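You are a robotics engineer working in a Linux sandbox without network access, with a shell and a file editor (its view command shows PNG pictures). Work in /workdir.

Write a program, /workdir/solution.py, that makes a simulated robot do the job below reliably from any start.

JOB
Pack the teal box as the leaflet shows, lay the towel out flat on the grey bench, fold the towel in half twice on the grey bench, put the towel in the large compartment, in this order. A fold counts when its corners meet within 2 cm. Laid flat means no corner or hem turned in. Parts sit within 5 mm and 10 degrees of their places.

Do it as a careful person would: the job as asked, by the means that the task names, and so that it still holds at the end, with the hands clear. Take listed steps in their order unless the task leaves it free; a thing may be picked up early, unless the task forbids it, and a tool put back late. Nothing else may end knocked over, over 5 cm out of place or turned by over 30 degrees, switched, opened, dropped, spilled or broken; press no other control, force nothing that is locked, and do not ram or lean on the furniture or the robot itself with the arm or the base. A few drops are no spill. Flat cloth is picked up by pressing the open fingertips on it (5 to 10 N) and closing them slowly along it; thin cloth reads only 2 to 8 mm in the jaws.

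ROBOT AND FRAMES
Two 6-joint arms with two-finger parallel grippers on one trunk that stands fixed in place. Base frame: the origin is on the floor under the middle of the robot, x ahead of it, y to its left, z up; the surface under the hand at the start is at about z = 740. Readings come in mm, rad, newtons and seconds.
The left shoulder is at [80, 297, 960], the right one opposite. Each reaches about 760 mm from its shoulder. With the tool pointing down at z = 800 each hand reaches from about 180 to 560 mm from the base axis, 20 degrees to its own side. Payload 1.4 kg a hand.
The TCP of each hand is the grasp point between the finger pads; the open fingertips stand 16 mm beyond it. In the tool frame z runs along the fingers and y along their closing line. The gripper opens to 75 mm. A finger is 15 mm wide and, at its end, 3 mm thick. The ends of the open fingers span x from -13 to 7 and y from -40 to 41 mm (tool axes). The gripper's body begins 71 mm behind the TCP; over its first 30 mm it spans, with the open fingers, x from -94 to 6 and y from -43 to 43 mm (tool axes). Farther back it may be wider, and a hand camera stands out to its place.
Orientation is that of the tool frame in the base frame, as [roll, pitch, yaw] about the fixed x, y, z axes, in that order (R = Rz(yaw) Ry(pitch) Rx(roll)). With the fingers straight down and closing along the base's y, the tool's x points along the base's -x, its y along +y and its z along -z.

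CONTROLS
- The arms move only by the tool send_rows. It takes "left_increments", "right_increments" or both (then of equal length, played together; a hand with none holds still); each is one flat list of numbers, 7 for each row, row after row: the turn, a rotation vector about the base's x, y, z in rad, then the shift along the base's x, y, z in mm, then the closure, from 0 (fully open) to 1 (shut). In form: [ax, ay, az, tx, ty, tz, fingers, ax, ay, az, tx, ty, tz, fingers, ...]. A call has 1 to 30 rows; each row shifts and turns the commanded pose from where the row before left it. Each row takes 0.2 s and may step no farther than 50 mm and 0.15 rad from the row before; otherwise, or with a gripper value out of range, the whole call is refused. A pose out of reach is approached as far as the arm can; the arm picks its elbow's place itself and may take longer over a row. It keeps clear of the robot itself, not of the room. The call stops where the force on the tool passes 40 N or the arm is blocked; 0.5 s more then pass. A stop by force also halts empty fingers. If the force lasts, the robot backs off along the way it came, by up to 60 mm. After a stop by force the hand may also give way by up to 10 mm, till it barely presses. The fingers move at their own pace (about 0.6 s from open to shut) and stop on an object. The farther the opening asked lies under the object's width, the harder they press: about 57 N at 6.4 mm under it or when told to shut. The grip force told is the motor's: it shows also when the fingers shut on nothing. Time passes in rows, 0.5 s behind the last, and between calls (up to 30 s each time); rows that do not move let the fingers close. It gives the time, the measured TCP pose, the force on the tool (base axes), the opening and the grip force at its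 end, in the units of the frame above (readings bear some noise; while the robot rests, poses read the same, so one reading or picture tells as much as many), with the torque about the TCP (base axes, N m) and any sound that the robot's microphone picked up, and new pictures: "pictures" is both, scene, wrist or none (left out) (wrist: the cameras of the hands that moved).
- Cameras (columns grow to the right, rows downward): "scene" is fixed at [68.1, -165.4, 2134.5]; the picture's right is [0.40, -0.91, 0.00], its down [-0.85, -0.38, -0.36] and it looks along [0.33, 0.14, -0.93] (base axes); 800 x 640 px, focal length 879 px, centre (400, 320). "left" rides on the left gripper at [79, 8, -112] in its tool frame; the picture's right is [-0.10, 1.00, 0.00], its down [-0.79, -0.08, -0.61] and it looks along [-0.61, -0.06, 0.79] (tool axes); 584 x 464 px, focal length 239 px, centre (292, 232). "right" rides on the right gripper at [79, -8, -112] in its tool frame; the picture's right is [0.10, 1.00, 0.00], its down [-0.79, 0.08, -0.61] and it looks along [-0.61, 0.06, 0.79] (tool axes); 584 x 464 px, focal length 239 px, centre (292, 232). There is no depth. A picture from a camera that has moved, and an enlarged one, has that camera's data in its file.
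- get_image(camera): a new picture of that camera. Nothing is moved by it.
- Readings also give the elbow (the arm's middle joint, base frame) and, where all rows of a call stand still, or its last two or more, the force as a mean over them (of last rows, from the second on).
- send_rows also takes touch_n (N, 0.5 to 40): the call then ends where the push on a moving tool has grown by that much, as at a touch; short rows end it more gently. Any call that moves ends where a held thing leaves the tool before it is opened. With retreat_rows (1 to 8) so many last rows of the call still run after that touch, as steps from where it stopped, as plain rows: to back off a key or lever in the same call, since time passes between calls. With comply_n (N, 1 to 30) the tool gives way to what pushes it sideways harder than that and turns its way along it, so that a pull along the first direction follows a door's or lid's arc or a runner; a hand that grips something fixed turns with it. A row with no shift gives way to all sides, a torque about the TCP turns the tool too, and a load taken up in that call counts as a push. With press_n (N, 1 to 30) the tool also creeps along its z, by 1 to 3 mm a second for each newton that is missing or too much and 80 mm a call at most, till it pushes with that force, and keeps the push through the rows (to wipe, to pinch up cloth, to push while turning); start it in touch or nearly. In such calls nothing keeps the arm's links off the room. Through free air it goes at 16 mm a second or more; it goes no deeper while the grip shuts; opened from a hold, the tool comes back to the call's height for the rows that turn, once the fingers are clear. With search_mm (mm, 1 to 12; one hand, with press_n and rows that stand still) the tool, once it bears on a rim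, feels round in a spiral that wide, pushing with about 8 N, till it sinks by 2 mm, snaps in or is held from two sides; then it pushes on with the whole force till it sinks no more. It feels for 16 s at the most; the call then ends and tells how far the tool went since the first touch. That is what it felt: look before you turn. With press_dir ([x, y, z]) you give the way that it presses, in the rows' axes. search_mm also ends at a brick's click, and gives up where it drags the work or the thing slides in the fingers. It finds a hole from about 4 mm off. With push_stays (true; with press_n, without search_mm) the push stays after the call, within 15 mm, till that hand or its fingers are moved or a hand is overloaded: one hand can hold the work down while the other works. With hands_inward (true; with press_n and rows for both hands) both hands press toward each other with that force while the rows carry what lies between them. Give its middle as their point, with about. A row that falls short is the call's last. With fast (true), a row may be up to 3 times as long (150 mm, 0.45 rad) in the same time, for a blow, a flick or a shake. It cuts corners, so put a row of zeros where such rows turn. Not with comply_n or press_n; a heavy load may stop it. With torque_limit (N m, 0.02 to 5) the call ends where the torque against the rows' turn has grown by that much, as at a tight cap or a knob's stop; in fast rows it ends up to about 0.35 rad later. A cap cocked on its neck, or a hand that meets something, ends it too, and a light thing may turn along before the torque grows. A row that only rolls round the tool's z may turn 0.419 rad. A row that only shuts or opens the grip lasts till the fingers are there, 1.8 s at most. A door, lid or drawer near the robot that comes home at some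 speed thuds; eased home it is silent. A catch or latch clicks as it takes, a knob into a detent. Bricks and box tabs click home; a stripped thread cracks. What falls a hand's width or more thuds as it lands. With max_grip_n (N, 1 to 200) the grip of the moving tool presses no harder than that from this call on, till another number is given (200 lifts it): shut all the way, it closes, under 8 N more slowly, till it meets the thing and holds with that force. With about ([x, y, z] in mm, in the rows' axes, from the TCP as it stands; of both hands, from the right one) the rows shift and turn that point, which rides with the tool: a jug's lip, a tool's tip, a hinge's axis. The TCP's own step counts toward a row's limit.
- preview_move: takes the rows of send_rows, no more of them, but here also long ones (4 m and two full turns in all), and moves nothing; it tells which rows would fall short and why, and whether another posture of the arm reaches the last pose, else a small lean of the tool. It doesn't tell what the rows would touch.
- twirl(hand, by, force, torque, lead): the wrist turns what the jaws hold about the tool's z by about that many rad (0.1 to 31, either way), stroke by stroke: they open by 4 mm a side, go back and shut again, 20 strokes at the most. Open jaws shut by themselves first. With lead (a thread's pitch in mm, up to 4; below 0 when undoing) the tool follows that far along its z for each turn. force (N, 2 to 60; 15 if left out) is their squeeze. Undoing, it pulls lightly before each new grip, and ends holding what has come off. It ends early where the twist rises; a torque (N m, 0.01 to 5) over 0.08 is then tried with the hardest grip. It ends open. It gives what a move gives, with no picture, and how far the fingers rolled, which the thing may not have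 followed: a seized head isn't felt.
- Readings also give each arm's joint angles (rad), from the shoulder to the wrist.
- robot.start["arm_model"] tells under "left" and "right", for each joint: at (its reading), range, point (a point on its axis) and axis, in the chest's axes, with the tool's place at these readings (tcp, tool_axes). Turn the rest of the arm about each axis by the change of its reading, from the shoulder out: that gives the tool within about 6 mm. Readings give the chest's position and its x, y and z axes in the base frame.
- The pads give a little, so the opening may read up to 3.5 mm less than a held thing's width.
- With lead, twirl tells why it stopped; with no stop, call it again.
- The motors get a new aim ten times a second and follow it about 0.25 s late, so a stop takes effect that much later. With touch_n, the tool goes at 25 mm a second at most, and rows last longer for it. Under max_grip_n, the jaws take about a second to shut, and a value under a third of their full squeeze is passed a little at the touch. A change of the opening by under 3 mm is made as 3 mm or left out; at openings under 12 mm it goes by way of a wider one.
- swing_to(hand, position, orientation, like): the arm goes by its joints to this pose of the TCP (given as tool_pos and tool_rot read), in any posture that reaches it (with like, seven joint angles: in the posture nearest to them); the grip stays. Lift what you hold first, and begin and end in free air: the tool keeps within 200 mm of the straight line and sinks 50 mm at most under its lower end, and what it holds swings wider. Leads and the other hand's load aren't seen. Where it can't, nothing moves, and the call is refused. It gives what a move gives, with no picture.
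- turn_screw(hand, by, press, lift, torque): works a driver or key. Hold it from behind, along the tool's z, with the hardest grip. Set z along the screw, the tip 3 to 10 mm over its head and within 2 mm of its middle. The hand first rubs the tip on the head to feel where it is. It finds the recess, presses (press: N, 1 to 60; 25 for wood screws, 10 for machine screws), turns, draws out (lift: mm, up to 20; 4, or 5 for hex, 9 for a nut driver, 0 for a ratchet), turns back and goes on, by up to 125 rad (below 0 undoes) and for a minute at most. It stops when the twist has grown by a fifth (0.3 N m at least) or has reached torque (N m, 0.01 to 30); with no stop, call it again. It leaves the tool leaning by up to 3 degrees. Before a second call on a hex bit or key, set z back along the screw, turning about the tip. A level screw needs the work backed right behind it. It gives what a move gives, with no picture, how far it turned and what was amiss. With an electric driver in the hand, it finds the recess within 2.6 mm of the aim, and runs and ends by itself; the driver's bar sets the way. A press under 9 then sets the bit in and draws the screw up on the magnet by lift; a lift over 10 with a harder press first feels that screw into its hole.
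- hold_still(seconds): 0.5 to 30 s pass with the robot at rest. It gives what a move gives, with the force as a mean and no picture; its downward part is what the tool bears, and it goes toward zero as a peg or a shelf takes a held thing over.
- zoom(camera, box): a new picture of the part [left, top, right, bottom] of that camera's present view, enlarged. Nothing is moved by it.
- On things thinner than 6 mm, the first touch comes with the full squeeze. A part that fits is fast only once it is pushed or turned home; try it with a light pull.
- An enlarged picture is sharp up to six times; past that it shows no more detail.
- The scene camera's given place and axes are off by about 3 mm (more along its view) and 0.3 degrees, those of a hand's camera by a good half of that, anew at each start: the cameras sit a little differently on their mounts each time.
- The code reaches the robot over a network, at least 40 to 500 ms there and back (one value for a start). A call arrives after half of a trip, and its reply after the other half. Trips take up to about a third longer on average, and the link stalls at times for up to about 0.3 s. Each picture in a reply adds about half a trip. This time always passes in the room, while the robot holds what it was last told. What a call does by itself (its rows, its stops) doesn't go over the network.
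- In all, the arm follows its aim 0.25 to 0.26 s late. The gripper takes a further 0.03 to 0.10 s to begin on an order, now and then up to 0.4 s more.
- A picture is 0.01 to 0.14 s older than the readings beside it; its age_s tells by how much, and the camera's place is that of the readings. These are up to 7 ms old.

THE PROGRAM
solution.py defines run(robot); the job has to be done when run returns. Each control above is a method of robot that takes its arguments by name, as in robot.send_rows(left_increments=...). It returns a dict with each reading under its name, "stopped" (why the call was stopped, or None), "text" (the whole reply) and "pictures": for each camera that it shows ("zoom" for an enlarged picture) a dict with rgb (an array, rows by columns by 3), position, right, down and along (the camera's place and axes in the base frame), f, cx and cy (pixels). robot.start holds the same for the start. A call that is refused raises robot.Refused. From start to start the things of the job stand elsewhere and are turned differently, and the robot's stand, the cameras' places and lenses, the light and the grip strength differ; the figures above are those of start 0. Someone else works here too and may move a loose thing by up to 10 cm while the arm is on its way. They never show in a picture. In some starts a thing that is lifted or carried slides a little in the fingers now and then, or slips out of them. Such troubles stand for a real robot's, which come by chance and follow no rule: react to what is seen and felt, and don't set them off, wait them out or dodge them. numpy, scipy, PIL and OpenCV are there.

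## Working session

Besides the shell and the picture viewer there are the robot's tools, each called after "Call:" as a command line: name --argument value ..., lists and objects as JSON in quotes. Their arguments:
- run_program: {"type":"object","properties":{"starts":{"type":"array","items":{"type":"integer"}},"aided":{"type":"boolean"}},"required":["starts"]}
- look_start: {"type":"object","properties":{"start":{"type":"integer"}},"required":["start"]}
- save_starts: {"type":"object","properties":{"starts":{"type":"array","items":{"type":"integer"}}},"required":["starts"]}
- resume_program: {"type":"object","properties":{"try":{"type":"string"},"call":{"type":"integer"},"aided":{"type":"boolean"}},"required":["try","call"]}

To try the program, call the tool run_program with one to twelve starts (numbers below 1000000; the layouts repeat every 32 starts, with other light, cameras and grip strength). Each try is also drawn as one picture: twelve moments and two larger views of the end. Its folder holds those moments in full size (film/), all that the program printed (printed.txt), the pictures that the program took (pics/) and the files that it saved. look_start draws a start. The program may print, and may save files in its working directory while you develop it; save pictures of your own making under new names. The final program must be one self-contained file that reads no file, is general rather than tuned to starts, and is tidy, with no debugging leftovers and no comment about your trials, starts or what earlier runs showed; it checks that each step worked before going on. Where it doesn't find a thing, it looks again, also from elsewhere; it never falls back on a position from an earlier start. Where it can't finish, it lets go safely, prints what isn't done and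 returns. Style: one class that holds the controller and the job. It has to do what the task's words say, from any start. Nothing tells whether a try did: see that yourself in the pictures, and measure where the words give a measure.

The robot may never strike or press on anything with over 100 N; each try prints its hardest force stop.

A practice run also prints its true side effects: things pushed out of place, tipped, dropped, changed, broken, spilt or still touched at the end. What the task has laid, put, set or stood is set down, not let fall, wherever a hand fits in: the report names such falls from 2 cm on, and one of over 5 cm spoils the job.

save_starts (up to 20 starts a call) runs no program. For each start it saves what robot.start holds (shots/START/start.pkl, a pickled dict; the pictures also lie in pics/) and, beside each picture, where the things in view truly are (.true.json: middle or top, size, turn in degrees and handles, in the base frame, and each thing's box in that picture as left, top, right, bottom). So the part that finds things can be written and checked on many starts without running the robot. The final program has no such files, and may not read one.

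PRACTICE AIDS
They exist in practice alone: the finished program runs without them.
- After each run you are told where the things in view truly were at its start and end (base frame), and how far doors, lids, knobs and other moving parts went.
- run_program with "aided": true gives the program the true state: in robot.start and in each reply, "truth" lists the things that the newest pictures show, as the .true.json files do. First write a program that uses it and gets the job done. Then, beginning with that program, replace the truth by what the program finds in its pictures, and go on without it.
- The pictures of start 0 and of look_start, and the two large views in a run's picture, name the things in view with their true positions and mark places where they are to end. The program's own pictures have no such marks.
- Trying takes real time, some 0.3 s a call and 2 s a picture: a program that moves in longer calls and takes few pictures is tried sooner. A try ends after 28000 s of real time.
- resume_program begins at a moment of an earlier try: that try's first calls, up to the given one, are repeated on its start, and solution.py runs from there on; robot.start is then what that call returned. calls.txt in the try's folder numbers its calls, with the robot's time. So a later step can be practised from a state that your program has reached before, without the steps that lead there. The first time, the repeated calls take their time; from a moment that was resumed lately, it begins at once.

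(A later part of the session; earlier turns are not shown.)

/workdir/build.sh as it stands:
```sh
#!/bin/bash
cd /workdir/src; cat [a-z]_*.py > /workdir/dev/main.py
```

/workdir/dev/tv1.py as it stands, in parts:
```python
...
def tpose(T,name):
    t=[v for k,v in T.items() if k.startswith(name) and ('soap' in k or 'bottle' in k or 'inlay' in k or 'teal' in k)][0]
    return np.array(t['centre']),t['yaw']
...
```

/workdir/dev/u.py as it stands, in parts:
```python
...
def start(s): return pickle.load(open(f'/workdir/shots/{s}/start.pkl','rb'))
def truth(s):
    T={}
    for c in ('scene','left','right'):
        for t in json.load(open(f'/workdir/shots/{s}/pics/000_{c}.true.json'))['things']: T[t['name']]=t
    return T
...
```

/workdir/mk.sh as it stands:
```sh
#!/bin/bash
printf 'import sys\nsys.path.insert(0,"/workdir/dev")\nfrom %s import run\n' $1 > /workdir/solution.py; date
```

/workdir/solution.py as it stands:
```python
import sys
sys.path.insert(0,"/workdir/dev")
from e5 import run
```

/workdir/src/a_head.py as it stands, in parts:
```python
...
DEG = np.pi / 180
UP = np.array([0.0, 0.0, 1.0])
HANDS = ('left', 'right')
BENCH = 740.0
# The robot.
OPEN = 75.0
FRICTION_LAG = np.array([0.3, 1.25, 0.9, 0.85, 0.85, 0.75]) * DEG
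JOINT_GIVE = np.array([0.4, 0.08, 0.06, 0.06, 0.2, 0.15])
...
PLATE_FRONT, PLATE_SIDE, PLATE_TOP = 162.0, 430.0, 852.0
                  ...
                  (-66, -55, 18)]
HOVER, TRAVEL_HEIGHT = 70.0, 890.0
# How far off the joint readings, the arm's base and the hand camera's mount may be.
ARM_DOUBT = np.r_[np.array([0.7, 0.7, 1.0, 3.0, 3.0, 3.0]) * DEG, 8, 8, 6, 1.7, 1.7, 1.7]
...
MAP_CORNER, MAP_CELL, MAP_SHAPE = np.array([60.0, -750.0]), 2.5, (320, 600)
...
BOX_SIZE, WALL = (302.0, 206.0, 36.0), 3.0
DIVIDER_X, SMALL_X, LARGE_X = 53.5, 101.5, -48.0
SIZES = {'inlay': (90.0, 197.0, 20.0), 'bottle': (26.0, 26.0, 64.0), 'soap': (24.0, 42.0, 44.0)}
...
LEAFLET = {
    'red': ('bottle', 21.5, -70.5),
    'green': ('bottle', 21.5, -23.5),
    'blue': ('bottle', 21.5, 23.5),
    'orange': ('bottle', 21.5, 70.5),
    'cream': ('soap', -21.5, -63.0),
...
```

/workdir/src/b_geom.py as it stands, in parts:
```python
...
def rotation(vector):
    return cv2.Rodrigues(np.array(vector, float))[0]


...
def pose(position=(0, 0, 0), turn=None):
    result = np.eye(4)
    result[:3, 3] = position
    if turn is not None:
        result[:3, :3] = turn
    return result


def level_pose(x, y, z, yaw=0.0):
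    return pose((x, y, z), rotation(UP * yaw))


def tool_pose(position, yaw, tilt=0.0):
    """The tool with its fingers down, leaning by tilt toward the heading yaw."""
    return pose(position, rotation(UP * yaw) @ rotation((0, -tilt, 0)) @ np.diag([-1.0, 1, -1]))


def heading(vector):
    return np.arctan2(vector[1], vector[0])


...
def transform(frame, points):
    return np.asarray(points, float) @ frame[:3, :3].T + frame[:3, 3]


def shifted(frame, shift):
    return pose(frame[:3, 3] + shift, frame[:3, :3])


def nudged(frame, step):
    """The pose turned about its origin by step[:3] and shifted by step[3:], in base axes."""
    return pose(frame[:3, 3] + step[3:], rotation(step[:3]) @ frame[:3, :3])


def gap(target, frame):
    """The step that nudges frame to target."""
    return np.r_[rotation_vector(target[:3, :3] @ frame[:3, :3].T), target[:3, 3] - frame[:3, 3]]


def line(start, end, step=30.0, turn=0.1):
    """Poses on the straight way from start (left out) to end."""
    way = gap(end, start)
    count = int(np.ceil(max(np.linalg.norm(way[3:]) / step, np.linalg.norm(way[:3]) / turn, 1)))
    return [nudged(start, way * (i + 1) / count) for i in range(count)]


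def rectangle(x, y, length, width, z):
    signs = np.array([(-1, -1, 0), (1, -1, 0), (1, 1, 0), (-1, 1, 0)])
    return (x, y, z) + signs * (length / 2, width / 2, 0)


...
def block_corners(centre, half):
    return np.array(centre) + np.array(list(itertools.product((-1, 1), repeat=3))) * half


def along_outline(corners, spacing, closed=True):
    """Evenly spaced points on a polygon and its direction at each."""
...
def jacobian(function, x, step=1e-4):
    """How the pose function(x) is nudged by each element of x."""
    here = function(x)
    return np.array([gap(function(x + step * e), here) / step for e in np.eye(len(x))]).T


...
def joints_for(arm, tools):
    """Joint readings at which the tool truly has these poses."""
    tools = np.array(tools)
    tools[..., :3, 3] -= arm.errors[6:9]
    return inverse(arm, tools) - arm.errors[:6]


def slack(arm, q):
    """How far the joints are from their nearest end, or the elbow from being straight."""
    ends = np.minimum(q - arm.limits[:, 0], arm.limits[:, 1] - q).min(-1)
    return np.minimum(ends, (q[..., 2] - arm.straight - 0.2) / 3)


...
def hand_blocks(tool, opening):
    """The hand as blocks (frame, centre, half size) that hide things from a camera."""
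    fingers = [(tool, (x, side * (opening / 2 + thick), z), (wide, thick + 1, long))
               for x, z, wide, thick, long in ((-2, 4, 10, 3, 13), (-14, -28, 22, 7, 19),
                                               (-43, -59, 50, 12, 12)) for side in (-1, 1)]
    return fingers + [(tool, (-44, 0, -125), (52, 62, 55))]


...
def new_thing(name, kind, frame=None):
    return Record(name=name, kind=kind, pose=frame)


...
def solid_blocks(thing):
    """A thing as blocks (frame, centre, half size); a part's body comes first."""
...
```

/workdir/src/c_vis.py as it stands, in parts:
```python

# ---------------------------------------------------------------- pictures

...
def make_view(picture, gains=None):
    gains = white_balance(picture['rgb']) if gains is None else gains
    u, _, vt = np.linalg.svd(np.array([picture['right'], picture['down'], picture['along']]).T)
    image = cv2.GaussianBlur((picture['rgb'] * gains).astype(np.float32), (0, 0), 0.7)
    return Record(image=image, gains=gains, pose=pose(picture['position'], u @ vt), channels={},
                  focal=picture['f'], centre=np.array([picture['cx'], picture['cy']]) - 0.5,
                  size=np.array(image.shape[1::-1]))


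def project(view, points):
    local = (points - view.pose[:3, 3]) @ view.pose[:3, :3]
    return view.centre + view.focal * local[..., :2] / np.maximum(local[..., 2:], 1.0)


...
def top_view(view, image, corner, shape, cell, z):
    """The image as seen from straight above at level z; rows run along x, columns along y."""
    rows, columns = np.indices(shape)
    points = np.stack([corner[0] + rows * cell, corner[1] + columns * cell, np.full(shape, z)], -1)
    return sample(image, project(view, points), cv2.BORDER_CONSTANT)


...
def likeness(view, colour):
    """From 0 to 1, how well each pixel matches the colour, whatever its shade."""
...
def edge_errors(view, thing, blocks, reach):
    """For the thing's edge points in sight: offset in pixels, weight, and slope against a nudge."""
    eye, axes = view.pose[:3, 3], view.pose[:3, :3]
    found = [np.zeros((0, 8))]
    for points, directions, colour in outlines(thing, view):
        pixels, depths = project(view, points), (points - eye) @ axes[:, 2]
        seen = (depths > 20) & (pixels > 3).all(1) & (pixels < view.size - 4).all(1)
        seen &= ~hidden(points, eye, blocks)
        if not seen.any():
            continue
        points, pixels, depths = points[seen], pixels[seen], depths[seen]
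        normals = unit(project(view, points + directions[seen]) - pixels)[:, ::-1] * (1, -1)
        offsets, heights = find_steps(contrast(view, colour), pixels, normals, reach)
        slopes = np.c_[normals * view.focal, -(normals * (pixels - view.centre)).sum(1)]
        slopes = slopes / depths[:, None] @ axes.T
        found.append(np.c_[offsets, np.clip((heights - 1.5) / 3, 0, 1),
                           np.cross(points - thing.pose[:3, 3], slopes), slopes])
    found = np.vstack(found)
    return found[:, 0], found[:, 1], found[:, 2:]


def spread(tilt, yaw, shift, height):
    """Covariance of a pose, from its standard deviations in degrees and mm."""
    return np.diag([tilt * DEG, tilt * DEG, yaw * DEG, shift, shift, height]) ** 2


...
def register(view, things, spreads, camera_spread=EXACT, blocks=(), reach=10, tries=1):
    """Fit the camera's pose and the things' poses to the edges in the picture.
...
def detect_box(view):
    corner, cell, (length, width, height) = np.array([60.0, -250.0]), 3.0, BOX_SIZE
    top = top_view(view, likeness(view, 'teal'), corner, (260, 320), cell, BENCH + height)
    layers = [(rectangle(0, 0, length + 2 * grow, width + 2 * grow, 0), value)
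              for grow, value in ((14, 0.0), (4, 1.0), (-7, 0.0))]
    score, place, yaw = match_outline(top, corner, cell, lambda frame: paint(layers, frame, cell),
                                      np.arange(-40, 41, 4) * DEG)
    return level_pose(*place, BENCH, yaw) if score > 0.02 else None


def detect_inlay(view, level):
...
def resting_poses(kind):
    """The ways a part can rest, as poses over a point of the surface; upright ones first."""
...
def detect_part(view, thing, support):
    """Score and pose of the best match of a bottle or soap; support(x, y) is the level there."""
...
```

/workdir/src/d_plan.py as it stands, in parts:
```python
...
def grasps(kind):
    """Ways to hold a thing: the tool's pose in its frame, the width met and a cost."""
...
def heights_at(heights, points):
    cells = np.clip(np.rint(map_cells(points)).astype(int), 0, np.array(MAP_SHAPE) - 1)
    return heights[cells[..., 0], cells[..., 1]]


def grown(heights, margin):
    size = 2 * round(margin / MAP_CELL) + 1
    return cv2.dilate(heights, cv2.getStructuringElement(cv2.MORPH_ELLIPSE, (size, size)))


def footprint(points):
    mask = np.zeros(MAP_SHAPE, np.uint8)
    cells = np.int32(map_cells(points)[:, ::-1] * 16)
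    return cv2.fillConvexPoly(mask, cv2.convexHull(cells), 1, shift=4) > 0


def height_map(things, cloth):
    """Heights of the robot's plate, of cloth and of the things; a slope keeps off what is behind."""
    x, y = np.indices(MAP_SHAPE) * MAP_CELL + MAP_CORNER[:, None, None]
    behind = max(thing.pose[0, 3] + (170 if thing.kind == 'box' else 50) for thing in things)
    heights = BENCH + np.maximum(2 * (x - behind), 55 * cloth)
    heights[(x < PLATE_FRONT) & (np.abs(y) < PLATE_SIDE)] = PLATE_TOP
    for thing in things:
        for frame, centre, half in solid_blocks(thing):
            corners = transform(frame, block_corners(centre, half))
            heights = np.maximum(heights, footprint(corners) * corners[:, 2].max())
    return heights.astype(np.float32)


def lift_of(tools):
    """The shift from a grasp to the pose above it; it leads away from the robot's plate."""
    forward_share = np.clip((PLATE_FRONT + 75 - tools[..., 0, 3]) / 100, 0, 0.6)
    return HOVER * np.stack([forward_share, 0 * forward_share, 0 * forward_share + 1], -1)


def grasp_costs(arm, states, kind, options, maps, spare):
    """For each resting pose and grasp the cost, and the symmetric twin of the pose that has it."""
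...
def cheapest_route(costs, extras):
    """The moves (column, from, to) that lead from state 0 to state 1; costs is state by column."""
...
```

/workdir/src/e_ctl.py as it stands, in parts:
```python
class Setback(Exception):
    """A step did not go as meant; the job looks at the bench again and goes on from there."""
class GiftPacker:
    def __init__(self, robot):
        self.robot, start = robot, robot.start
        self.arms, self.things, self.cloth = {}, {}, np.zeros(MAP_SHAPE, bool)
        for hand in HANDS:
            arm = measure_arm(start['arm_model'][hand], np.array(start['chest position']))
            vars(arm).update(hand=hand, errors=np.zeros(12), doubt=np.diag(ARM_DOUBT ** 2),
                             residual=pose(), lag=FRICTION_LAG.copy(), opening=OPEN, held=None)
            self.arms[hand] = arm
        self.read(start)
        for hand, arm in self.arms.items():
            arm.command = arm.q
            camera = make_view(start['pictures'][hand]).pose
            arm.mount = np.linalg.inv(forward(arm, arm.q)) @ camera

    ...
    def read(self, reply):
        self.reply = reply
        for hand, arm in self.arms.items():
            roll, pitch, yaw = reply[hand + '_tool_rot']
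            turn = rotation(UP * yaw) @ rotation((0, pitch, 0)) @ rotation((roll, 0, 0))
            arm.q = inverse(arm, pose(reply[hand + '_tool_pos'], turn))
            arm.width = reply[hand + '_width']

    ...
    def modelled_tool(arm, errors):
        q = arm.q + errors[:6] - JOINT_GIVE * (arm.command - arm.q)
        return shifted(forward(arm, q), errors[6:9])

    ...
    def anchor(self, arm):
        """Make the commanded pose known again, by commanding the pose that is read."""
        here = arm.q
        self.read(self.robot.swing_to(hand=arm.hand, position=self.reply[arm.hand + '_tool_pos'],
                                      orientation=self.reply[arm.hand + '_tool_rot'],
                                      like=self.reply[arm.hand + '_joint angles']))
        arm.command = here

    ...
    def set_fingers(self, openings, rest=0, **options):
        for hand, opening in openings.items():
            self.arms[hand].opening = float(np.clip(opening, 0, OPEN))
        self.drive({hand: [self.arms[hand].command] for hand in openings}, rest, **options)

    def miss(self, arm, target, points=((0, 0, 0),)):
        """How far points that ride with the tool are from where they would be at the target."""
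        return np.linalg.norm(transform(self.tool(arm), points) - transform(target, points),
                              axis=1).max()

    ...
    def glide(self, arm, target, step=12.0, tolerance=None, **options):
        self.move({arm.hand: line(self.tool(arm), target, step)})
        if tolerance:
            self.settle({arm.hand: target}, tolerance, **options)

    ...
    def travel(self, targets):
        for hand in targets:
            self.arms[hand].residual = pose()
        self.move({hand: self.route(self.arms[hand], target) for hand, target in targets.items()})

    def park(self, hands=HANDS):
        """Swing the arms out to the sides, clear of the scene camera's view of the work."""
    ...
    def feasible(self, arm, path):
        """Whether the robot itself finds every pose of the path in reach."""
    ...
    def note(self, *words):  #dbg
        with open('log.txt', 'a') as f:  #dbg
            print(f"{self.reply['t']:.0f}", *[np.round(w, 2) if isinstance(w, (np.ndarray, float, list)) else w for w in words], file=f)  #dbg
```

```bash
cd /workdir; python - <<'E'
s=open('/workdir/src/c_vis.py').read()
s=s.replace("""                  size=np.array(image.shape[1::-1]))""","""                  size=np.array(image.shape[1::-1]), riders=[])""")
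s=s.replace("""    found = [np.zeros((0, 8))]
""","""    blocks = blocks + [(view.pose @ frame, centre, half) for frame, centre, half in view.riders]
    found = [np.zeros((0, 8))]
""")
s=s.replace("""def project(view, points):""","""def ride(view, blocks):
    \"\"\"Note blocks that move with the camera and hide a part of its picture.\"\"\"
    view.riders += [(np.linalg.inv(view.pose) @ frame, *rest) for frame, *rest in blocks]


def project(view, points):""")
open('/workdir/src/c_vis.py','w').write(s)
s=open('/workdir/src/b_geom.py').read()
s=s.replace("return Record(name=name, kind=kind, pose=frame)","return Record(name=name, kind=kind, pose=frame, seated=False)")
open('/workdir/src/b_geom.py','w').write(s)
s=open('/workdir/src/a_head.py').read()
s=s.replace("HOVER, TRAVEL_HEIGHT = 70.0, 890.0\n","HOVER, TRAVEL_HEIGHT, SPARE = 70.0, 890.0, 14.0\n")
open('/workdir/src/a_head.py','w').write(s)
s=open('/workdir/src/e_ctl.py').read()
s=s.replace("""        self.arms, self.things, self.cloth = {}, {}, np.zeros(MAP_SHAPE, bool)
""","""        self.things = {name: new_thing(name, name) for name in ('box', 'inlay')}
        self.things.update({name: new_thing(name, entry[0]) for name, entry in LEAFLET.items()})
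        self.box, self.inlay = self.things['box'], self.things['inlay']
        self.scene = make_view(start['pictures']['scene'])
        self.cloth, self.ground = np.zeros((2, *MAP_SHAPE), bool)
        self.arms = {}
""")
open('/workdir/src/e_ctl.py','w').write(s)
E
cat > src/f_see.py <<'E'

    # ------------------------------------------------------------ seeing

    def scene_view(self, points=None):
        """A picture of the scene camera, enlarged so that it just holds the points."""
        if points is None:
            self.scene = make_view(self.robot.get_image(camera='scene')['pictures']['scene'])
            return self.scene
        pixels, whole = project(self.scene, points), self.scene.size
        size = whole * np.clip(((pixels.max(0) - pixels.min(0)) / whole).max(), 1 / 6, 1)
        low = np.clip((pixels.max(0) + pixels.min(0) - size) / 2, 0, whole - size)
        reply = self.robot.zoom(camera='scene', box=[int(round(v)) for v in (*low, *(low + size))])
        return make_view(reply['pictures']['zoom'], self.scene.gains)

    def known(self, but=None):
        return [thing for thing in self.things.values() if thing.pose is not None and thing is not but]

    def support(self, x, y):
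        """The level that a part rests on at this place, or None off the bench."""
        local = transform(np.linalg.inv(self.box.pose), (x, y, BENCH))
        if local[1] > BOX_SIZE[1] / 2 + 60 or not PLATE_FRONT - 30 < x < self.box.pose[0, 3] + 300:
            return None
        if (np.abs(local[:2]) > np.array(BOX_SIZE[:2]) / 2).any():
            return BENCH
        return BENCH + WALL + SIZES['inlay'][2] * (self.inlay.seated and local[0] > DIVIDER_X)

    def track(self, view, thing, frame, doubt, tries=1):
        """Fit a thing near the given pose; keep the result if enough of its edges are there."""
        blocks = [block for other in self.known(thing) for block in solid_blocks(other)]
        reach = np.clip(8 * view.focal / np.linalg.norm(frame[:3, 3] - view.pose[:3, 3]), 5, 14)
        fit = register(view, [new_thing(thing.name, thing.kind, frame)], [doubt], blocks=blocks,
                       reach=reach, tries=tries)
        self.note('track', thing.name, fit.counts[0], fit.shares[0], fit.poses[0][:3, 3], gap(fit.poses[0], frame)[3:])  #dbg
        if fit.counts[0] < 25 or fit.shares[0] < (0.4 if thing.kind in ('box', 'inlay') else 0.62):
            return False
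        thing.pose = fit.poses[0]
        return True

    def find(self, view, thing):
        """Look for a thing anywhere in a picture."""
        if thing.kind == 'box':
            score, frame = detect_box(view)
        elif thing.kind == 'inlay':
            score, frame = max((detect_inlay(view, BENCH + lift) for lift in (0, BOX_SIZE[2])),
                               key=lambda match: match[0])
        else:
            score, frame = detect_part(view, thing, self.support)
        self.note('find', thing.name, float(score))  #dbg
        if score < (0.4 if thing.kind == 'inlay' else 0.1):
            return False
        return (self.track(view, thing, frame, spread(0.01, 5, 4, 0.01), 3)
                or self.track(view, thing, frame, spread(15, 8, 6, 10), 25))

    def survey(self):
        """With the arms aside, find where everything is now."""
        self.park()
        if self.box.pose is None and not self.find(self.scene_view(), self.box):
            raise Setback('the teal box is not in sight')
        area = block_corners((55, -170, 30), (245, 290, 30))
        view, lost = self.scene_view(transform(self.box.pose, area)), []
        for thing in self.things.values():
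            frame = self.goal(thing) if thing.seated else thing.pose
            if frame is None or not self.track(view, thing, frame, spread(0.01, 2, 2, 0.01)):
                if thing.seated:
                    thing.pose = frame
                else:
                    thing.pose = None
                    if not self.find(view, thing):
                        lost.append(thing)
            if self.box.pose is None:
                raise Setback('the teal box is not in sight')
        if lost:
            whole = self.scene_view()
            lost = [thing for thing in lost if not self.find(whole, thing)]
        self.cloth = cloth_map(view, 'towel', self.known())
        self.ground |= footprint(np.vstack([
            transform(frame, block_corners(centre, half)) for thing in self.known()
            for frame, centre, half in solid_blocks(thing)]))
        return lost

    def camera(self, arm, errors):
        return self.modelled_tool(arm, errors) @ pose(errors[9:]) @ arm.mount

    def hand_view(self, arm):
        view = make_view(self.robot.get_image(camera=arm.hand)['pictures'][arm.hand])
        view.pose = self.tool(arm) @ pose(arm.errors[9:]) @ arm.mount
        ride(view, hand_blocks(self.tool(arm), arm.width))
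        return view

    def look(self, arm, loose=None, learn=False, tries=1):
        """Correct the tool's pose by what its camera sees, and the poses of the loose things.

        Returns the picture and, for each thing in it, the share of its edges that was found.
        """
        view, loose = self.hand_view(arm), loose or {}
        if arm.held:
            self.see_hold(arm, view)
        view.pose = self.camera(arm, arm.errors)
        slopes = jacobian(lambda errors: self.camera(arm, errors), arm.errors)
        doubt = slopes @ arm.doubt @ slopes.T + spread(0.3, 0.3, 1.0, 0.8)
        things = self.known(arm.held and arm.held.thing)
        spreads = [loose.get(thing.name, spread(0.01, 0.15, 0.4, 0.01) if thing.kind in ('box', 'inlay')
                             else spread(0.3, 1.5, 0.7, 0.5)) for thing in things]
        fit = register(view, things, spreads, doubt, reach=8 if tries == 1 else 14, tries=tries)
        shares = {thing.name: share for thing, share, count in zip(things, fit.shares, fit.counts)
                  if count >= 25}
        self.note('look', arm.hand, fit.step / np.r_[DEG, DEG, DEG, 1, 1, 1], {t.name: (int(c), round(float(s), 2)) for t, s, c in zip(things, fit.shares, fit.counts) if c})  #dbg
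        if fit.shares @ fit.counts < max(0.4 * fit.counts.sum(), 50):
            return view, {}
        view.pose = nudged(view.pose, fit.step)
        if learn:
            gain = arm.doubt @ slopes.T @ np.linalg.inv(doubt)
            arm.errors = arm.errors + gain @ fit.step
            arm.doubt = arm.doubt - gain @ (doubt - fit.covariance) @ gain.T
        tool = view.pose @ np.linalg.inv(pose(arm.errors[9:]) @ arm.mount)
        arm.residual = np.linalg.inv(self.modelled_tool(arm, arm.errors)) @ tool
        for thing, frame in zip(things, fit.poses):
            if thing.name in loose and shares.get(thing.name, 0) > 0.3:
                thing.pose = frame
        if arm.held:
            arm.held.thing.pose = tool @ arm.held.pose
        return view, shares

    def see_hold(self, arm, view):
        """Measure how the held thing sits in the fingers; it may have slid."""
        held, tool = arm.held, self.tool(arm)
        if abs(arm.width - held.width) > 6:
            raise Setback(f'the {held.thing.name} slipped out of the fingers')
        thing = new_thing(held.thing.name, held.thing.kind, tool @ held.expected)
        for doubt, tries in ((spread(1.2, 1.2, 1.0, 1.0), 1), (spread(12, 6, 5, 6), 20)):
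            fit = register(view, [thing], [doubt], reach=10, tries=tries)
            self.note('hold', fit.counts[0], fit.shares[0], gap(np.linalg.inv(tool) @ fit.poses[0], held.expected) / np.r_[DEG, DEG, DEG, 1, 1, 1], arm.width)  #dbg
            if fit.shares[0] > min(0.85 * held.share, 0.7):
                break
        if fit.shares[0] > 0.4:
            held.pose = np.linalg.inv(tool) @ fit.poses[0]
            held.share = held.share or fit.shares[0]
            if tries > 1:
                held.expected = held.pose
        thing.pose = tool @ held.pose
        ride(view, [(frame, centre, np.add(half, 1.5)) for frame, centre, half in solid_blocks(thing)])

    def lookouts(self, arm, spots):
        """Tool poses, in reach and above everything, from which the camera sees one of the spots."""
        found = []
        for spot, turn, tilt in itertools.product(spots, range(-60, 61, 30), (-10, 10, 30, 45)):
            yaw = heading(spot - arm.base) + turn * DEG
            sight = tool_pose((0, 0, 0), yaw, (tilt + 20) * DEG)[:3, 2]
            tool = tool_pose(spot, yaw, tilt * DEG)
            tool = shifted(tool, -270 * sight - tool[:3, :3] @ arm.mount[:3, 3])
            tool[2, 3] = max(tool[2, 3], TRAVEL_HEIGHT + 10)
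            if (PLATE_FRONT + 100 < tool[0, 3] < self.box.pose[0, 3] + 150
                    and slack(arm, joints_for(arm, tool)) > 8 * DEG):
                found.append(tool)
        return found

    def calibrate(self, arm, pictures=5):
        """Learn how far the arm's readings are off, from the poses where that is least known."""
        def doubt_at(tool):
            posed = Record(**{**vars(arm), 'q': joints_for(arm, tool), 'command': joints_for(arm, tool)})
            slopes = jacobian(lambda errors: self.camera(posed, errors), arm.errors)
            return np.diag(slopes @ arm.doubt @ slopes.T) @ np.repeat([150 ** 2, 1], 3)

        def in_sight(tool):
            view = Record(pose=tool @ arm.mount, focal=1.0, centre=np.zeros(2))
            slopes = project(view, marks)
            return np.sum((np.abs(slopes[:, 0]) < 1.1) & (-0.9 < slopes[:, 1]) & (slopes[:, 1] < -0.15)
                          & (np.linalg.norm(marks - view.pose[:3, 3], axis=1) < 450))

        marks = [thing.pose[:3, 3] for thing in self.known() if thing is not self.box]
        marks = np.vstack([marks, transform(self.box.pose, along_outline(
            rectangle(0, 0, *BOX_SIZE), 100)[0])])
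        tools = sorted(self.lookouts(arm, marks), key=in_sight, reverse=True)
        tools = [tool for tool in tools if in_sight(tool) >= 0.4 * in_sight(tools[0])]
        learned = 0
        for _ in range(min(pictures + 4, len(tools))):
            choice = np.argmax([doubt_at(tool) for tool in tools]) if learned else 0
            self.travel({arm.hand: tools.pop(choice)})
            learned += bool(self.look(arm, learn=True, tries=(16, 4, 2, 1)[min(learned, 3)])[1])
            self.note('errors', arm.errors / np.r_[[DEG] * 6, [1] * 6], np.sqrt(np.diag(arm.doubt)) / np.r_[[DEG] * 6, [1] * 6])  #dbg
            if learned == pictures:
                break
        if not learned:
            raise Setback(f'the {arm.hand} hand camera does not find the box')
        self.park()
E
cat > src/g_pack.py <<'E'

    # ------------------------------------------------------------ packing

    def goal(self, thing):
        if thing is self.inlay:
            return self.box.pose @ pose((SMALL_X, 0, WALL + SIZES['inlay'][2] / 2))
        kind, x, y = LEAFLET[thing.name]
        return self.inlay.pose @ pose((x, y, (SIZES[kind][2] - SIZES['inlay'][2]) / 2))

    def is_seated(self, thing):
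        error = np.linalg.inv(self.goal(thing)) @ thing.pose
        turn = np.arccos(np.clip(abs(error[2, 2]), 0, 1))
        if thing.kind != 'bottle':
            along = error[0, 0] if thing is self.inlay else abs(error[0, 0])
            turn = max(turn, np.arccos(np.clip(along, -1, 1)))
        self.note('seat', thing.name, error[:3, 3], turn / DEG)  #dbg
        return np.abs(error[:3, 3]).max() < 4 and turn < (3 if thing is self.inlay else 8) * DEG

    def relays(self, thing, heights, upright):
        """Free places to set a thing down on the way, so as to take a better hold of it."""
        half = np.array(SIZES[thing.kind]) / 2
        if thing is self.inlay:
            ways = [level_pose(0, 0, half[2], yaw * DEG) for yaw in range(0, 360, 30)]
            states = [self.box.pose @ level_pose(DIVIDER_X, side * 84, BOX_SIZE[2] + half[2], yaw)
                      for side in (-1, 1) for yaw in (-np.pi / 2, np.pi / 2)]
        else:
            ways = [way for way in resting_poses(thing.kind) if way[2, 2] > 0.5 or not upright]
            states = [self.box.pose @ shifted(way, (LARGE_X + x, y, WALL))
                      for way in ways for x in (-40, 30) for y in (-40, 40)]
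        body = np.array(list(itertools.product(*(np.linspace(-h, h, 2 + int(h / 9)) for h in half))))
        taken = np.where(self.ground, grown(heights, 12), np.inf)
        spots = np.argwhere(taken[::14, ::14] <= BENCH) * 14 * MAP_CELL + MAP_CORNER
        states += [shifted(way, (x, y, BENCH)) for way in ways for x, y in spots
                   if x > PLATE_FRONT + 80]
        return [state for state in states
                if heights_at(taken if state[2, 3] < BENCH + half.max() + 1 and self.support(*state[:2, 3]) == BENCH
                              else heights, transform(state, body)).max()
                <= transform(state, body)[:, 2].min() + 1]

    def plan(self, thing, barred):
        """The first move of the cheapest way to bring a thing to its place."""
        options = grasps(thing.kind)
        heights = height_map(self.known(thing), self.cloth)
        maps = [(grown(heights, 2.5), 1.0, np.inf), (grown(heights, 7.5), 2.5, 1.5)]
        for effort, limit in enumerate((5, 20, np.inf)):
            states = [thing.pose, self.goal(thing)]
            states += self.relays(thing, heights, effort == 1) if effort else []
            costs, twins = (np.concatenate(part, 1) for part in zip(*(
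                grasp_costs(arm, states, thing.kind, options, maps, SPARE)
                for arm in self.arms.values())))
            costs[0, list(barred)] = np.inf
            total, route = cheapest_route(costs, np.tile([3 + g.cost for g in options], 2))
            self.note('plan', thing.name, len(states), total - 3, route and [(HANDS[c // len(options)], c % len(options), states[b][:3, 3].round().tolist(), round(heading(states[b][:, 0]) / DEG)) for c, a, b in route])  #dbg
            if total - 3 < limit:
                column, _, state = route[0]
                grasp = options[column % len(options)]
                before = np.linalg.inv(thing.pose) @ twins[0, column]
                return Record(arm=self.arms[HANDS[column // len(options)]], column=column,
                              grasp=before @ grasp.tool, width=grasp.width, final=state == 1,
                              place=twins[state, column] @ np.linalg.inv(before))
        raise Setback(f'no hand reaches the {thing.name}')

    def plan_in_reach(self, thing):
        """A move that the robot's own preview accepts as well."""
        barred = set()
        while True:
            move = self.plan(thing, barred)
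            target = thing.pose @ move.grasp
            above = shifted(target, lift_of(target))
            path = self.route(move.arm, above)
            if self.feasible(move.arm, path[::max(len(path) // 8, 1)] + [above, target]):
                return move
            barred.add(move.column)

    def pick(self, arm, thing, grasp, width):
        arm.opening, meant = min(width + SPARE + 6 * (thing is self.inlay), OPEN), thing.pose
        target = thing.pose @ grasp
        lift = lift_of(target)
        self.travel({arm.hand: shifted(target, lift)})
        resting = np.abs(thing.pose[2, :3]).max() > 0.995
        doubt = spread(0.3, 3, 3, 0.5) if resting else spread(4, 4, 3, 3)
        for share, tolerance in ((0.38, 2.0), (0.0, 1.3)):
            _, shares = self.look(arm, {thing.name: doubt}, learn=share > 0)
            if shares.get(thing.name, 0) < 0.5 or np.linalg.norm(gap(thing.pose, meant)[3:]) > 9:
                raise Setback(f'the {thing.name} is not where it was')
            self.glide(arm, shifted(thing.pose @ grasp, share * lift), 10, tolerance)
        self.set_fingers({arm.hand: 0}, 3, max_grip_n=GRIP_FORCE)
        self.note('grip', arm.width, self.reply[arm.hand + '_gripper_force'])  #dbg
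        if not -5 < arm.width - width < 4:
            raise Setback(f'the fingers did not get hold of the {thing.name}')
        seat = np.linalg.inv(self.tool(arm)) @ thing.pose
        arm.held = Record(thing=thing, pose=seat, expected=seat, width=arm.width, share=0.0)
        self.look(arm)
        arm.held.expected = arm.held.pose
        self.glide(arm, shifted(self.tool(arm), lift), 10)

    def carry_to(self, arm, frame, tolerance=None, step=6.0):
        """Bring the held thing to a pose; returns how far its foot stays off."""
        held = arm.held
        foot = block_corners((0, 0, 0), np.array(SIZES[held.thing.kind]) / 2)
        foot = transform(held.pose, foot[np.argsort(transform(frame, foot)[:, 2])[:4]])
        target = frame @ np.linalg.inv(held.pose)
        if tolerance is None or self.miss(arm, target, foot) > tolerance:
            self.glide(arm, target, step, tolerance, points=foot)
        return self.miss(arm, target, foot)

    def insert(self, arm, thing, turn):
        """Lower the held thing into its place, guided by the hand camera."""
        loose = {'box': spread(0.01, 0.5, 1.2, 0.01), 'inlay': spread(0.1, 0.5, 1.2, 0.3)}

        def at(height, shift=0.0, lean=0.0):
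            corner = -np.array(SIZES[thing.kind]) / 2
            tilted = pose(corner + (shift, shift, height), rotation(np.array([3.5, -8, 0]) * lean * DEG))
            return self.goal(thing) @ tilted @ pose(-corner) @ turn

        def aim(*stage, tolerance):
            for _ in range(4):
                if 'box' not in self.look(arm, loose)[1]:
                    raise Setback('the box is not where it was')
                before = self.tool(arm)
                self.carry_to(arm, at(*stage), tolerance)
                if self.miss(arm, before) < 4:
                    return

        for _ in range(4):
            if thing is self.inlay:
                aim(39, 3, 1, tolerance=1.5)
                stages = [(27, 3, 1), (26, -1.2, 1), (25, -1.2, 0.7), (23, -1, 0.35), (17, -0.5), (9,), (0,)]
            else:
                aim(25, tolerance=0.7)
                stages = [(21,), (17,), (11,), (5,), (-0.5,)]
            for stage in stages:
                off = self.carry_to(arm, at(*stage), 1.5 if stage[-1] == 1 else None, 4)
                self.note('stage', stage, off, gap(self.tool(arm) @ arm.held.pose, at(*stage)) / np.r_[DEG, DEG, DEG, 1, 1, 1], self.reply[arm.hand + '_ft_force'])  #dbg
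            self.look(arm, loose)
            if np.linalg.norm(gap(thing.pose, self.goal(thing))[3:]) < 5.5 and thing.pose[2, 2] ** 2 > 0.985:
                return
            self.note('not in', gap(thing.pose, self.goal(thing)))  #dbg
            self.glide(arm, shifted(self.tool(arm), UP * (self.goal(thing)[2, 3] + 40 - thing.pose[2, 3])), 6)
        raise Setback(f'the {thing.name} does not go into its place')

    def set_down(self, arm, frame):
        for height, tolerance in ((14, 2.0), (-1, None)):
            self.look(arm)
            self.carry_to(arm, shifted(frame, UP * height), tolerance, 8 if tolerance else 4)
        self.carry_to(arm, shifted(frame, -UP))

    def let_go(self, arm):
        """Open the fingers just enough and draw the hand up."""
        if arm.held:
            arm.held.thing.pose = self.tool(arm) @ arm.held.pose
        arm.held = None
        if arm.opening < arm.width - 3:
            self.set_fingers({arm.hand: arm.width + 11}, 2)
        tool = self.tool(arm)
        if tool[2, 3] < TRAVEL_HEIGHT - 40:
            self.move({arm.hand: line(tool, shifted(tool, lift_of(tool) * 0.3), 6)
                       + line(shifted(tool, lift_of(tool) * 0.3), shifted(tool, lift_of(tool)), 15)})

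    def advance(self, thing):
        """Make one move with a thing: into its place, or to where that can be done from."""
        move = self.plan_in_reach(thing)
        arm, turn = move.arm, np.linalg.inv(self.goal(thing)) @ move.place
        self.pick(arm, thing, move.grasp, move.width)
        self.travel({arm.hand: shifted(move.place @ np.linalg.inv(arm.held.pose), UP * HOVER)})
        if move.final:
            self.insert(arm, thing, turn)
        else:
            self.set_down(arm, move.place)
        self.let_go(arm)
        if move.final:
            _, shares = self.look(arm, {thing.name: spread(3, 3, 2, 3), 'box': spread(0.01, 0.5, 1.2, 0.01)})
            thing.seated = shares.get(thing.name, 0) > 0.35 and self.is_seated(thing)

    def pack(self):
        self.survey()
        for arm in self.arms.values():
            self.calibrate(arm)
        for name in ('inlay', *LEAFLET):
            thing = self.things[name]
            for _ in range(6):
                try:
                    self.survey()
                    self.advance(thing)
                except Setback as setback:
                    print(setback)
                    self.note('SETBACK', setback)  #dbg
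                    for arm in self.arms.values():
                        self.let_go(arm)
                if thing.seated:
                    break
            else:
                raise Setback(f'the {name} is not in its place')
        self.survey()
E
cat > src/z_run.py <<'E'


def run(robot):
    np.set_printoptions(precision=2, suppress=True, linewidth=200)  #dbg
    job = GiftPacker(robot)
    try:
        for arm in job.arms.values():
            job.anchor(arm)
        job.pack()
    finally:
        import pickle; pickle.dump(job.trace, open('trace.pkl', 'wb'))  #dbg
        pickle.dump({k: v for k, v in vars(job).items() if k not in ('robot', 'reply', 'scene')}, open('state.pkl', 'wb'))  #dbg
E
python - <<'E'
s=open('/workdir/src/c_vis.py').read()
s=s.replace("    return level_pose(*place, BENCH, yaw) if score > 0.02 else None","    return score, level_pose(*place, BENCH, yaw)")
s+='''

def cloth_map(view, colour, things):
    """Where on the map of the bench cloth of this colour lies."""
    seen = top_view(view, likeness(view, colour), MAP_CORNER, MAP_SHAPE, MAP_CELL, BENCH + 15)
    _, labels, stats, _ = cv2.connectedComponentsWithStats(np.uint8(seen > 0.3))
    return (labels > 0) & (stats[labels, 4] * MAP_CELL ** 2 > 6000)
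'''
open('/workdir/src/c_vis.py','w').write(s)
s=open('/workdir/src/a_head.py').read()
s=s.replace("OPEN = 75.0\n","OPEN, GRIP_FORCE = 75.0, 22.0\n")
open('/workdir/src/a_head.py','w').write(s)
E
./build.sh; cat > dev/tp1.py <<'E'
import sys,glob,time; sys.path.insert(0,'/workdir/dev')
from main import *
from u import load,truth,start
from tv1 import tpose
class R: pass
for s in map(int,sys.argv[1:]):
    r=R(); r.start=start(s); j=GiftPacker(r); T=truth(s); logs=[]
    j.note=lambda *a: logs.append(a)
    for n,t in j.things.items():
        try: c,yaw=tpose(T,'teal' if n=='box' else 'foam' if n=='inlay' else n)
        except IndexError: print('  missing',n); continue
        t.pose=level_pose(*c,np.radians(yaw+90))
    j.box.pose[2,3]=BENCH
    j.cloth=footprint(np.array(T['towel']['corners'])) if 'towel' in T else j.cloth
    j.ground|=footprint(np.vstack([transform(f,block_corners(c,h)) for t in j.known() for f,c,h in solid_blocks(t)]))
    out=[]; t0=time.time()
    for n in ('inlay',*LEAFLET):
        t=j.things[n]
        if t.pose is None: continue
        try:
            m=j.plan(t,set()); l=logs[-1]; tl=(t.pose@m.grasp)
            out.append(f"{n}:{l[3]:.1f}/t{np.degrees(np.arccos(-tl[2,2])):.0f}"+(str(l[4]) if len(l[4])>1 or l[4][0][0]!='left' else ''))
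        except Setback as e: out.append(n+':FAIL')
        t.pose=j.goal(t); t.seated=True
    print(s,round(time.time()-t0,1),*out)
E
python dev/tp1.py $(seq 0 31) 2>&1 | sed 's/np.int64//g; s/\.0,/,/g; s/\.0\]/]/g'
```

```text
0 0.8 inlay:FAIL red:0.6/t30 green:0.1/t15 blue:0.9/t30 orange:0.8/t30 cream:1.6/t8 pink:0.3/t8 purple:1.6/t8
1 0.4 inlay:0.8/t25 red:0.6/t30 green:0.6/t23 blue:1.3/t30 orange:0.9/t30 cream:1.6/t15 pink:0.2/t15 purple:2.2/t15
2 2.2 inlay:0.0/t15 red:0.6/t30 green:0.0/t8 blue:FAIL orange:1.6/t15 cream:1.5/t8 pink:FAIL purple:1.9/t8
3 0.4 inlay:1.1/t30 red:0.6/t30 green:2.0/t30 blue:2.4/t38 orange:2.4/t38 cream:1.8/t23 pink:0.3/t23 purple:2.3/t30
4 0.7 inlay:0.6/t20 red:0.6/t30 green:0.8/t23 blue:FAIL orange:1.2/t38 cream:1.6/t15 pink:0.3/t15 purple:1.8/t23
5 0.6 inlay:4.9/t20[('left', (76), [494, 346, 786], -90), ('left', (5), [542, 430, 753], 0)] red:0.8/t30 green:0.2/t15 blue:0.9/t30 orange:0.8/t30 cream:1.7/t8 pink:0.1/t8 purple:1.6/t15
6 0.4 inlay:0.6/t15 red:0.8/t30 green:0.0/t8 blue:1.4/t30 orange:0.8/t30 cream:1.5/t8 pink:0.1/t8 purple:1.6/t8
7 0.8 inlay:0.0/t15 red:0.6/t30 green:0.0/t8 blue:FAIL orange:0.7/t30 cream:1.8/t0 pink:0.2/t0 purple:1.5/t8
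8 0.6 inlay:9.0/t45[('left', (81), [494, 364, 786], -90), ('left', (5), [542, 280, 753], 0)] red:0.6/t30 green:0.1/t15 blue:0.8/t30 orange:0.7/t30 cream:1.6/t8 pink:0.0/t8 purple:1.7/t8
9 0.6 inlay:4.1/t20[('left', (20), [444, 396, 786], -90), ('left', (4), [492, 480, 753], 0)] red:0.5/t30 green:0.1/t8 blue:1.0/t30 orange:1.5/t30 cream:1.7/t0 pink:0.0/t8 purple:1.8/t8
10 0.4 inlay:0.8/t25 red:0.6/t30 green:0.1/t15 blue:0.9/t30 orange:0.8/t30 cream:1.5/t8 pink:0.0/t8 purple:1.8/t8
11 0.8 inlay:0.1/t15 red:0.6/t30 green:FAIL blue:0.9/t30 orange:0.9/t30 cream:1.5/t8 pink:0.0/t8 purple:1.7/t0
12 0.4 inlay:1.6/t30 red:0.6/t30 green:0.6/t23 blue:1.3/t30 orange:0.9/t30 cream:1.7/t15 pink:0.1/t15 purple:1.8/t15
13 0.8 inlay:0.8/t25 red:0.7/t30 green:FAIL blue:2.0/t30 orange:1.9/t45 cream:1.6/t15 pink:0.4/t23 purple:2.0/t23
14 0.4 inlay:0.6/t15 red:1.1/t30 green:0.0/t8 blue:1.0/t30 orange:1.0/t30 cream:1.6/t0 pink:0.1/t0 purple:1.7/t8
15 1.0 inlay:0.1/t20 red:1.2/t30 green:0.0/t8 blue:FAIL orange:1.0/t30 cream:1.7/t8 pink:0.1/t8 purple:1.6/t8
16 1.0 inlay:1.5/t35 red:0.6/t30 green:0.7/t23 blue:0.8/t30 orange:0.7/t30 cream:2.0/t15 pink:FAIL purple:1.7/t15
17 0.4 inlay:0.5/t15 red:0.6/t30 green:0.0/t8 blue:0.8/t30 orange:1.5/t30 cream:1.5/t8 pink:0.2/t0 purple:1.7/t0
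18 0.4 inlay:1.2/t30 red:0.6/t30 green:0.8/t23 blue:2.0/t30 orange:1.2/t38 cream:1.7/t15 pink:0.6/t15 purple:2.0/t23
19 0.4 inlay:0.6/t20 red:0.8/t30 green:0.1/t15 blue:0.9/t30 orange:0.8/t30 cream:1.5/t8 pink:0.0/t8 purple:1.6/t8
20 0.4 inlay:0.5/t15 red:0.6/t30 green:0.0/t8 blue:0.8/t30 orange:0.8/t30 cream:1.5/t8 pink:0.2/t0 purple:1.8/t0
21 0.9 inlay:1.7/t35 red:0.6/t30 green:FAIL blue:0.8/t30 orange:0.7/t30 cream:1.6/t8 pink:0.0/t8 purple:1.5/t8
22 0.4 inlay:1.0/t30 red:0.7/t30 green:0.1/t15 blue:0.9/t30 orange:1.1/t30 cream:1.8/t8 pink:0.2/t15 purple:1.6/t8
23 0.4 inlay:0.6/t20 red:0.8/t30 green:0.2/t15 blue:0.9/t30 orange:0.8/t30 cream:1.5/t8 pink:0.1/t8 purple:1.8/t15
24 0.7 inlay:0.2/t25 red:0.6/t30 green:FAIL blue:1.2/t30 orange:0.9/t30 cream:1.7/t8 pink:0.0/t8 purple:1.6/t15
25 0.4 inlay:0.6/t15 red:0.8/t30 green:0.2/t15 blue:0.9/t30 orange:0.8/t30 cream:1.6/t8 pink:0.3/t8 purple:1.6/t15
26 0.4 inlay:1.0/t30 red:0.6/t30 green:0.1/t15 blue:0.8/t30 orange:0.8/t30 cream:1.6/t8 pink:0.2/t8 purple:1.5/t8
27 0.9 inlay:0.8/t25 red:0.7/t30 green:0.1/t15 blue:FAIL orange:0.8/t30 cream:1.5/t8 pink:0.4/t8 purple:1.6/t8
  missing box
Traceback (most recent call last):
  File "/workdir/dev/tp1.py", line 13, in <module>
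    j.box.pose[2,3]=BENCH
    ~~~~~~~~~~^^^^^
TypeError: 'NoneType' object does not support item assignment
```

```bash
cd /workdir; python - <<'E'
s=open('/workdir/src/d_plan.py').read()
s=s.replace("def height_map(things, cloth):","def height_map(things, cloth, but=None):").replace("""    for thing in things:
        for frame, centre, half in solid_blocks(thing):
            corners""","""    for thing in things:
        for frame, centre, half in solid_blocks(thing) if thing is not but else []:
            corners""")
open('/workdir/src/d_plan.py','w').write(s)
s=open('/workdir/src/g_pack.py').read()
s=s.replace("height_map(self.known(thing), self.cloth)","height_map(self.known(), self.cloth, thing)")
open('/workdir/src/g_pack.py','w').write(s)
s=open('dev/tp1.py').read()
s=s.replace("    j.box.pose[2,3]=BENCH","    if j.box.pose is None: continue\n    j.box.pose[2,3]=BENCH").replace("            out.append(f\"{n}","            if l[3]>2.2 or len(l[4])>1: out.append(f\"{n}")
open('dev/tp1.py','w').write(s)
E
./build.sh; python dev/tp1.py $(seq 0 31) 2>&1 | sed 's/np.int64//g; s/\.0,/,/g; s/\.0\]/]/g' | awk 'NF>2'; ./mk.sh main
```

```text
0 0.6 inlay:5.2/t25[('left', (21), [494, 464, 786], -90), ('left', (5), [542, 380, 753], 0)]
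2 0.4 blue:3.7/t60
3 0.4 blue:2.4/t38 orange:2.4/t38 purple:2.3/t30
4 0.4 blue:3.5/t52
5 0.6 inlay:4.4/t25[('left', (21), [494, 346, 786], -90), ('left', (5), [542, 430, 753], 0)]
8 0.6 inlay:7.5/t45[('left', (81), [494, 364, 786], -90), ('left', (5), [542, 280, 753], 0)]
9 0.4 inlay:2.2/t10
13 0.4 green:2.3/t60
15 0.4 blue:2.6/t38
16 1.1 pink:FAIL
27 0.5 blue:5.7/t52[('right', (21), [550, 160, 772], 0), ('left', (18), [563, 354, 775], 0)]
30 1.0 orange:3.1/t0 cream:FAIL
31 0.8 green:FAIL
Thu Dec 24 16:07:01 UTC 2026
```

Call:
run_program --starts '[7,1]'

```text
start 7: the program crashed; ended at 3 s after 4 calls; force stops 0; side effects: none; picture: runs/011_start7/film.png
truly, at the start (base frame, mm): foam inlay middle [506.0, 109.0, 750.0], turned -90.0 degrees; orange lotion bottle middle [280.0, 64.0, 772.0], turned -130.0 degrees; blue lotion bottle middle [610.0, 125.0, 772.0], turned -174.0 degrees; green lotion bottle middle [241.0, 158.0, 772.0], turned 166.0 degrees; red lotion bottle middle [305.0, 135.0, 772.0], turned -177.0 degrees; purple wrapped soap middle [350.0, 165.0, 762.0], turned -90.0 degrees; pink wrapped soap middle [385.0, 103.0, 762.0], turned -7.0 degrees; cream wrapped soap middle [412.0, 181.0, 762.0], turned 151.0 degrees; towel middle [370.0, -147.0, 762.0], its own corners [[283.0, -89.0, 760.0], [412.0, -129.0, 742.0], [396.0, -69.0, 743.0], [277.0, -243.0, 743.0]], 26% lying open; grey bench top [545.0, -280.0, 740.0], turned -90.0 degrees; large compartment top [342.0, 330.0, 744.0], turned -90.0 degrees; teal box middle [390.0, 330.0, 758.0], turned -90.0 degrees; yellow t-shirt middle [447.0, -490.0, 762.0], its own corners (two of the hem, then the upper outer ends) [[396.0, -513.0, 743.0], [451.0, -484.0,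 742.0], [479.0, -552.0, 741.0], [403.0, -375.0, 741.0]], the middle of its top edge [492.0, -455.0, 742.0], 22% lying open
truly, at the end (base frame, mm): foam inlay middle [506.0, 109.0, 750.0], turned -90.0 degrees; orange lotion bottle middle [280.0, 64.0, 772.0], turned -130.0 degrees; blue lotion bottle middle [610.0, 125.0, 772.0], turned -174.0 degrees; green lotion bottle middle [241.0, 158.0, 772.0], turned 166.0 degrees; red lotion bottle middle [305.0, 135.0, 772.0], turned -177.0 degrees; purple wrapped soap middle [350.0, 165.0, 762.0], turned -90.0 degrees; pink wrapped soap middle [385.0, 103.0, 762.0], turned -7.0 degrees; cream wrapped soap middle [412.0, 181.0, 762.0], turned 151.0 degrees; towel middle [370.0, -147.0, 762.0], its own corners [[283.0, -89.0, 760.0], [412.0, -129.0, 742.0], [396.0, -69.0, 743.0], [277.0, -243.0, 743.0]], 26% lying open; grey bench top [545.0, -280.0, 740.0], turned -90.0 degrees; large compartment top [342.0, 330.0, 744.0], turned -90.0 degrees; teal box middle [390.0, 330.0, 758.0], turned -90.0 degrees
Traceback (most recent call last):
  File "/workdir/dev/main.py", line 1306, in run
    job.pack()
    ~~~~~~~~^^
  File "/workdir/dev/main.py", line 1279, in pack
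    self.survey()
    ~~~~~~~~~~~^^
  File "/workdir/dev/main.py", line 974, in survey
    self.park()
    ~~~~~~~~~^^
  File "/workdir/dev/main.py", line 904, in park
    self.travel(targets)
    ~~~~~~~~~~~^^^^^^^^^
  File "/workdir/dev/main.py", line 892, in travel
    self.move({hand: self.route(self.arms[hand], target) for hand, target in targets.items()})
    ~~~~~~~~~^^^^^^^^^^^^^^^^^^^^^^^^^^^^^^^^^^^^^^^^^^^^^^^^^^^^^^^^^^^^^^^^^^^^^^^^^^^^^^^^^
  File "/workdir/dev/main.py", line 847, in move
    self.drive({hand: self.commands(self.arms[hand], path) for hand, path in paths.items()},
    ~~~~~~~~~~^^^^^^^^^^^^^^^^^^^^^^^^^^^^^^^^^^^^^^^^^^^^^^^^^^^^^^^^^^^^^^^^^^^^^^^^^^^^^^
  File "/workdir/dev/main.py", line 834, in drive
    self.anchor(self.arms[hand])
    ~~~~~~~~~~~^^^^^^^^^^^^^^^^^
  File "/workdir/dev/main.py", line 785, in anchor
    self.read(self.robot.swing_to(hand=arm.hand, position=self.reply[arm.hand + '_tool_pos'],
              ~~~~~~~~~~~~~~~~~~~^^^^^^^^^^^^^^^^^^^^^^^^^^^^^^^^^^^^^^^^^^^^^^^^^^^^^^^^^^^^
Refused: it found no way there; nothing moved

start 1: the program crashed; ended at 5 s after 5 calls; force stops 0; side effects: none; picture: runs/011_start1/film.png
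truly, at the start (base frame, mm): foam inlay middle [609.0, 97.0, 750.0], turned -83.0 degrees; orange lotion bottle middle [320.0, 7.0, 772.0], turned -13.0 degrees; blue lotion bottle middle [515.0, 74.0, 772.0], turned -130.0 degrees; green lotion bottle middle [488.0, 140.0, 772.0], turned 9.0 degrees; red lotion bottle middle [395.0, 97.0, 772.0], turned 72.0 degrees; purple wrapped soap middle [434.0, 173.0, 762.0], turned -12.0 degrees; pink wrapped soap middle [322.0, 150.0, 762.0], turned 94.0 degrees; cream wrapped soap middle [367.0, 169.0, 762.0], turned -87.0 degrees; towel middle [447.0, -83.0, 762.0], its own corners [[423.0, -16.0, 775.0], [490.0, -78.0, 742.0], [474.0, -8.0, 743.0], [332.0, -158.0, 743.0]], 24% lying open; grey bench top [645.0, -280.0, 740.0], turned -90.0 degrees; large compartment top [442.0, 330.0, 744.0], turned -90.0 degrees; teal box middle [490.0, 330.0, 758.0], turned -90.0 degrees
truly, at the end (base frame, mm): foam inlay middle [609.0, 97.0, 750.0], turned -83.0 degrees; orange lotion bottle middle [320.0, 7.0, 772.0], turned -13.0 degrees; blue lotion bottle middle [515.0, 74.0, 772.0], turned -130.0 degrees; green lotion bottle middle [488.0, 140.0, 772.0], turned 9.0 degrees; red lotion bottle middle [395.0, 97.0, 772.0], turned 72.0 degrees; purple wrapped soap middle [434.0, 173.0, 762.0], turned -12.0 degrees; pink wrapped soap middle [322.0, 150.0, 762.0], turned 94.0 degrees; cream wrapped soap middle [367.0, 169.0, 762.0], turned -87.0 degrees; towel middle [447.0, -83.0, 762.0], its own corners [[423.0, -16.0, 775.0], [490.0, -78.0, 742.0], [474.0, -8.0, 743.0], [332.0, -158.0, 743.0]], 24% lying open; grey bench top [645.0, -280.0, 740.0], turned -90.0 degrees; large compartment top [442.0, 330.0, 744.0], turned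 -90.0 degrees; teal box middle [490.0, 330.0, 758.0], turned -90.0 degrees
Traceback (most recent call last):
  File "/workdir/dev/main.py", line 1306, in run
    job.pack()
    ~~~~~~~~^^
  File "/workdir/dev/main.py", line 1279, in pack
    self.survey()
    ~~~~~~~~~~~^^
  File "/workdir/dev/main.py", line 974, in survey
    self.park()
    ~~~~~~~~~^^
  File "/workdir/dev/main.py", line 904, in park
    self.travel(targets)
    ~~~~~~~~~~~^^^^^^^^^
  File "/workdir/dev/main.py", line 892, in travel
    self.move({hand: self.route(self.arms[hand], target) for hand, target in targets.items()})
    ~~~~~~~~~^^^^^^^^^^^^^^^^^^^^^^^^^^^^^^^^^^^^^^^^^^^^^^^^^^^^^^^^^^^^^^^^^^^^^^^^^^^^^^^^^
  File "/workdir/dev/main.py", line 847, in move
    self.drive({hand: self.commands(self.arms[hand], path) for hand, path in paths.items()},
    ~~~~~~~~~~^^^^^^^^^^^^^^^^^^^^^^^^^^^^^^^^^^^^^^^^^^^^^^^^^^^^^^^^^^^^^^^^^^^^^^^^^^^^^^
  File "/workdir/dev/main.py", line 834, in drive
    self.anchor(self.arms[hand])
    ~~~~~~~~~~~^^^^^^^^^^^^^^^^^
  File "/workdir/dev/main.py", line 785, in anchor
    self.read(self.robot.swing_to(hand=arm.hand, position=self.reply[arm.hand + '_tool_pos'],
              ~~~~~~~~~~~~~~~~~~~^^^^^^^^^^^^^^^^^^^^^^^^^^^^^^^^^^^^^^^^^^^^^^^^^^^^^^^^^^^^
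Refused: it found no way there; nothing moved
```

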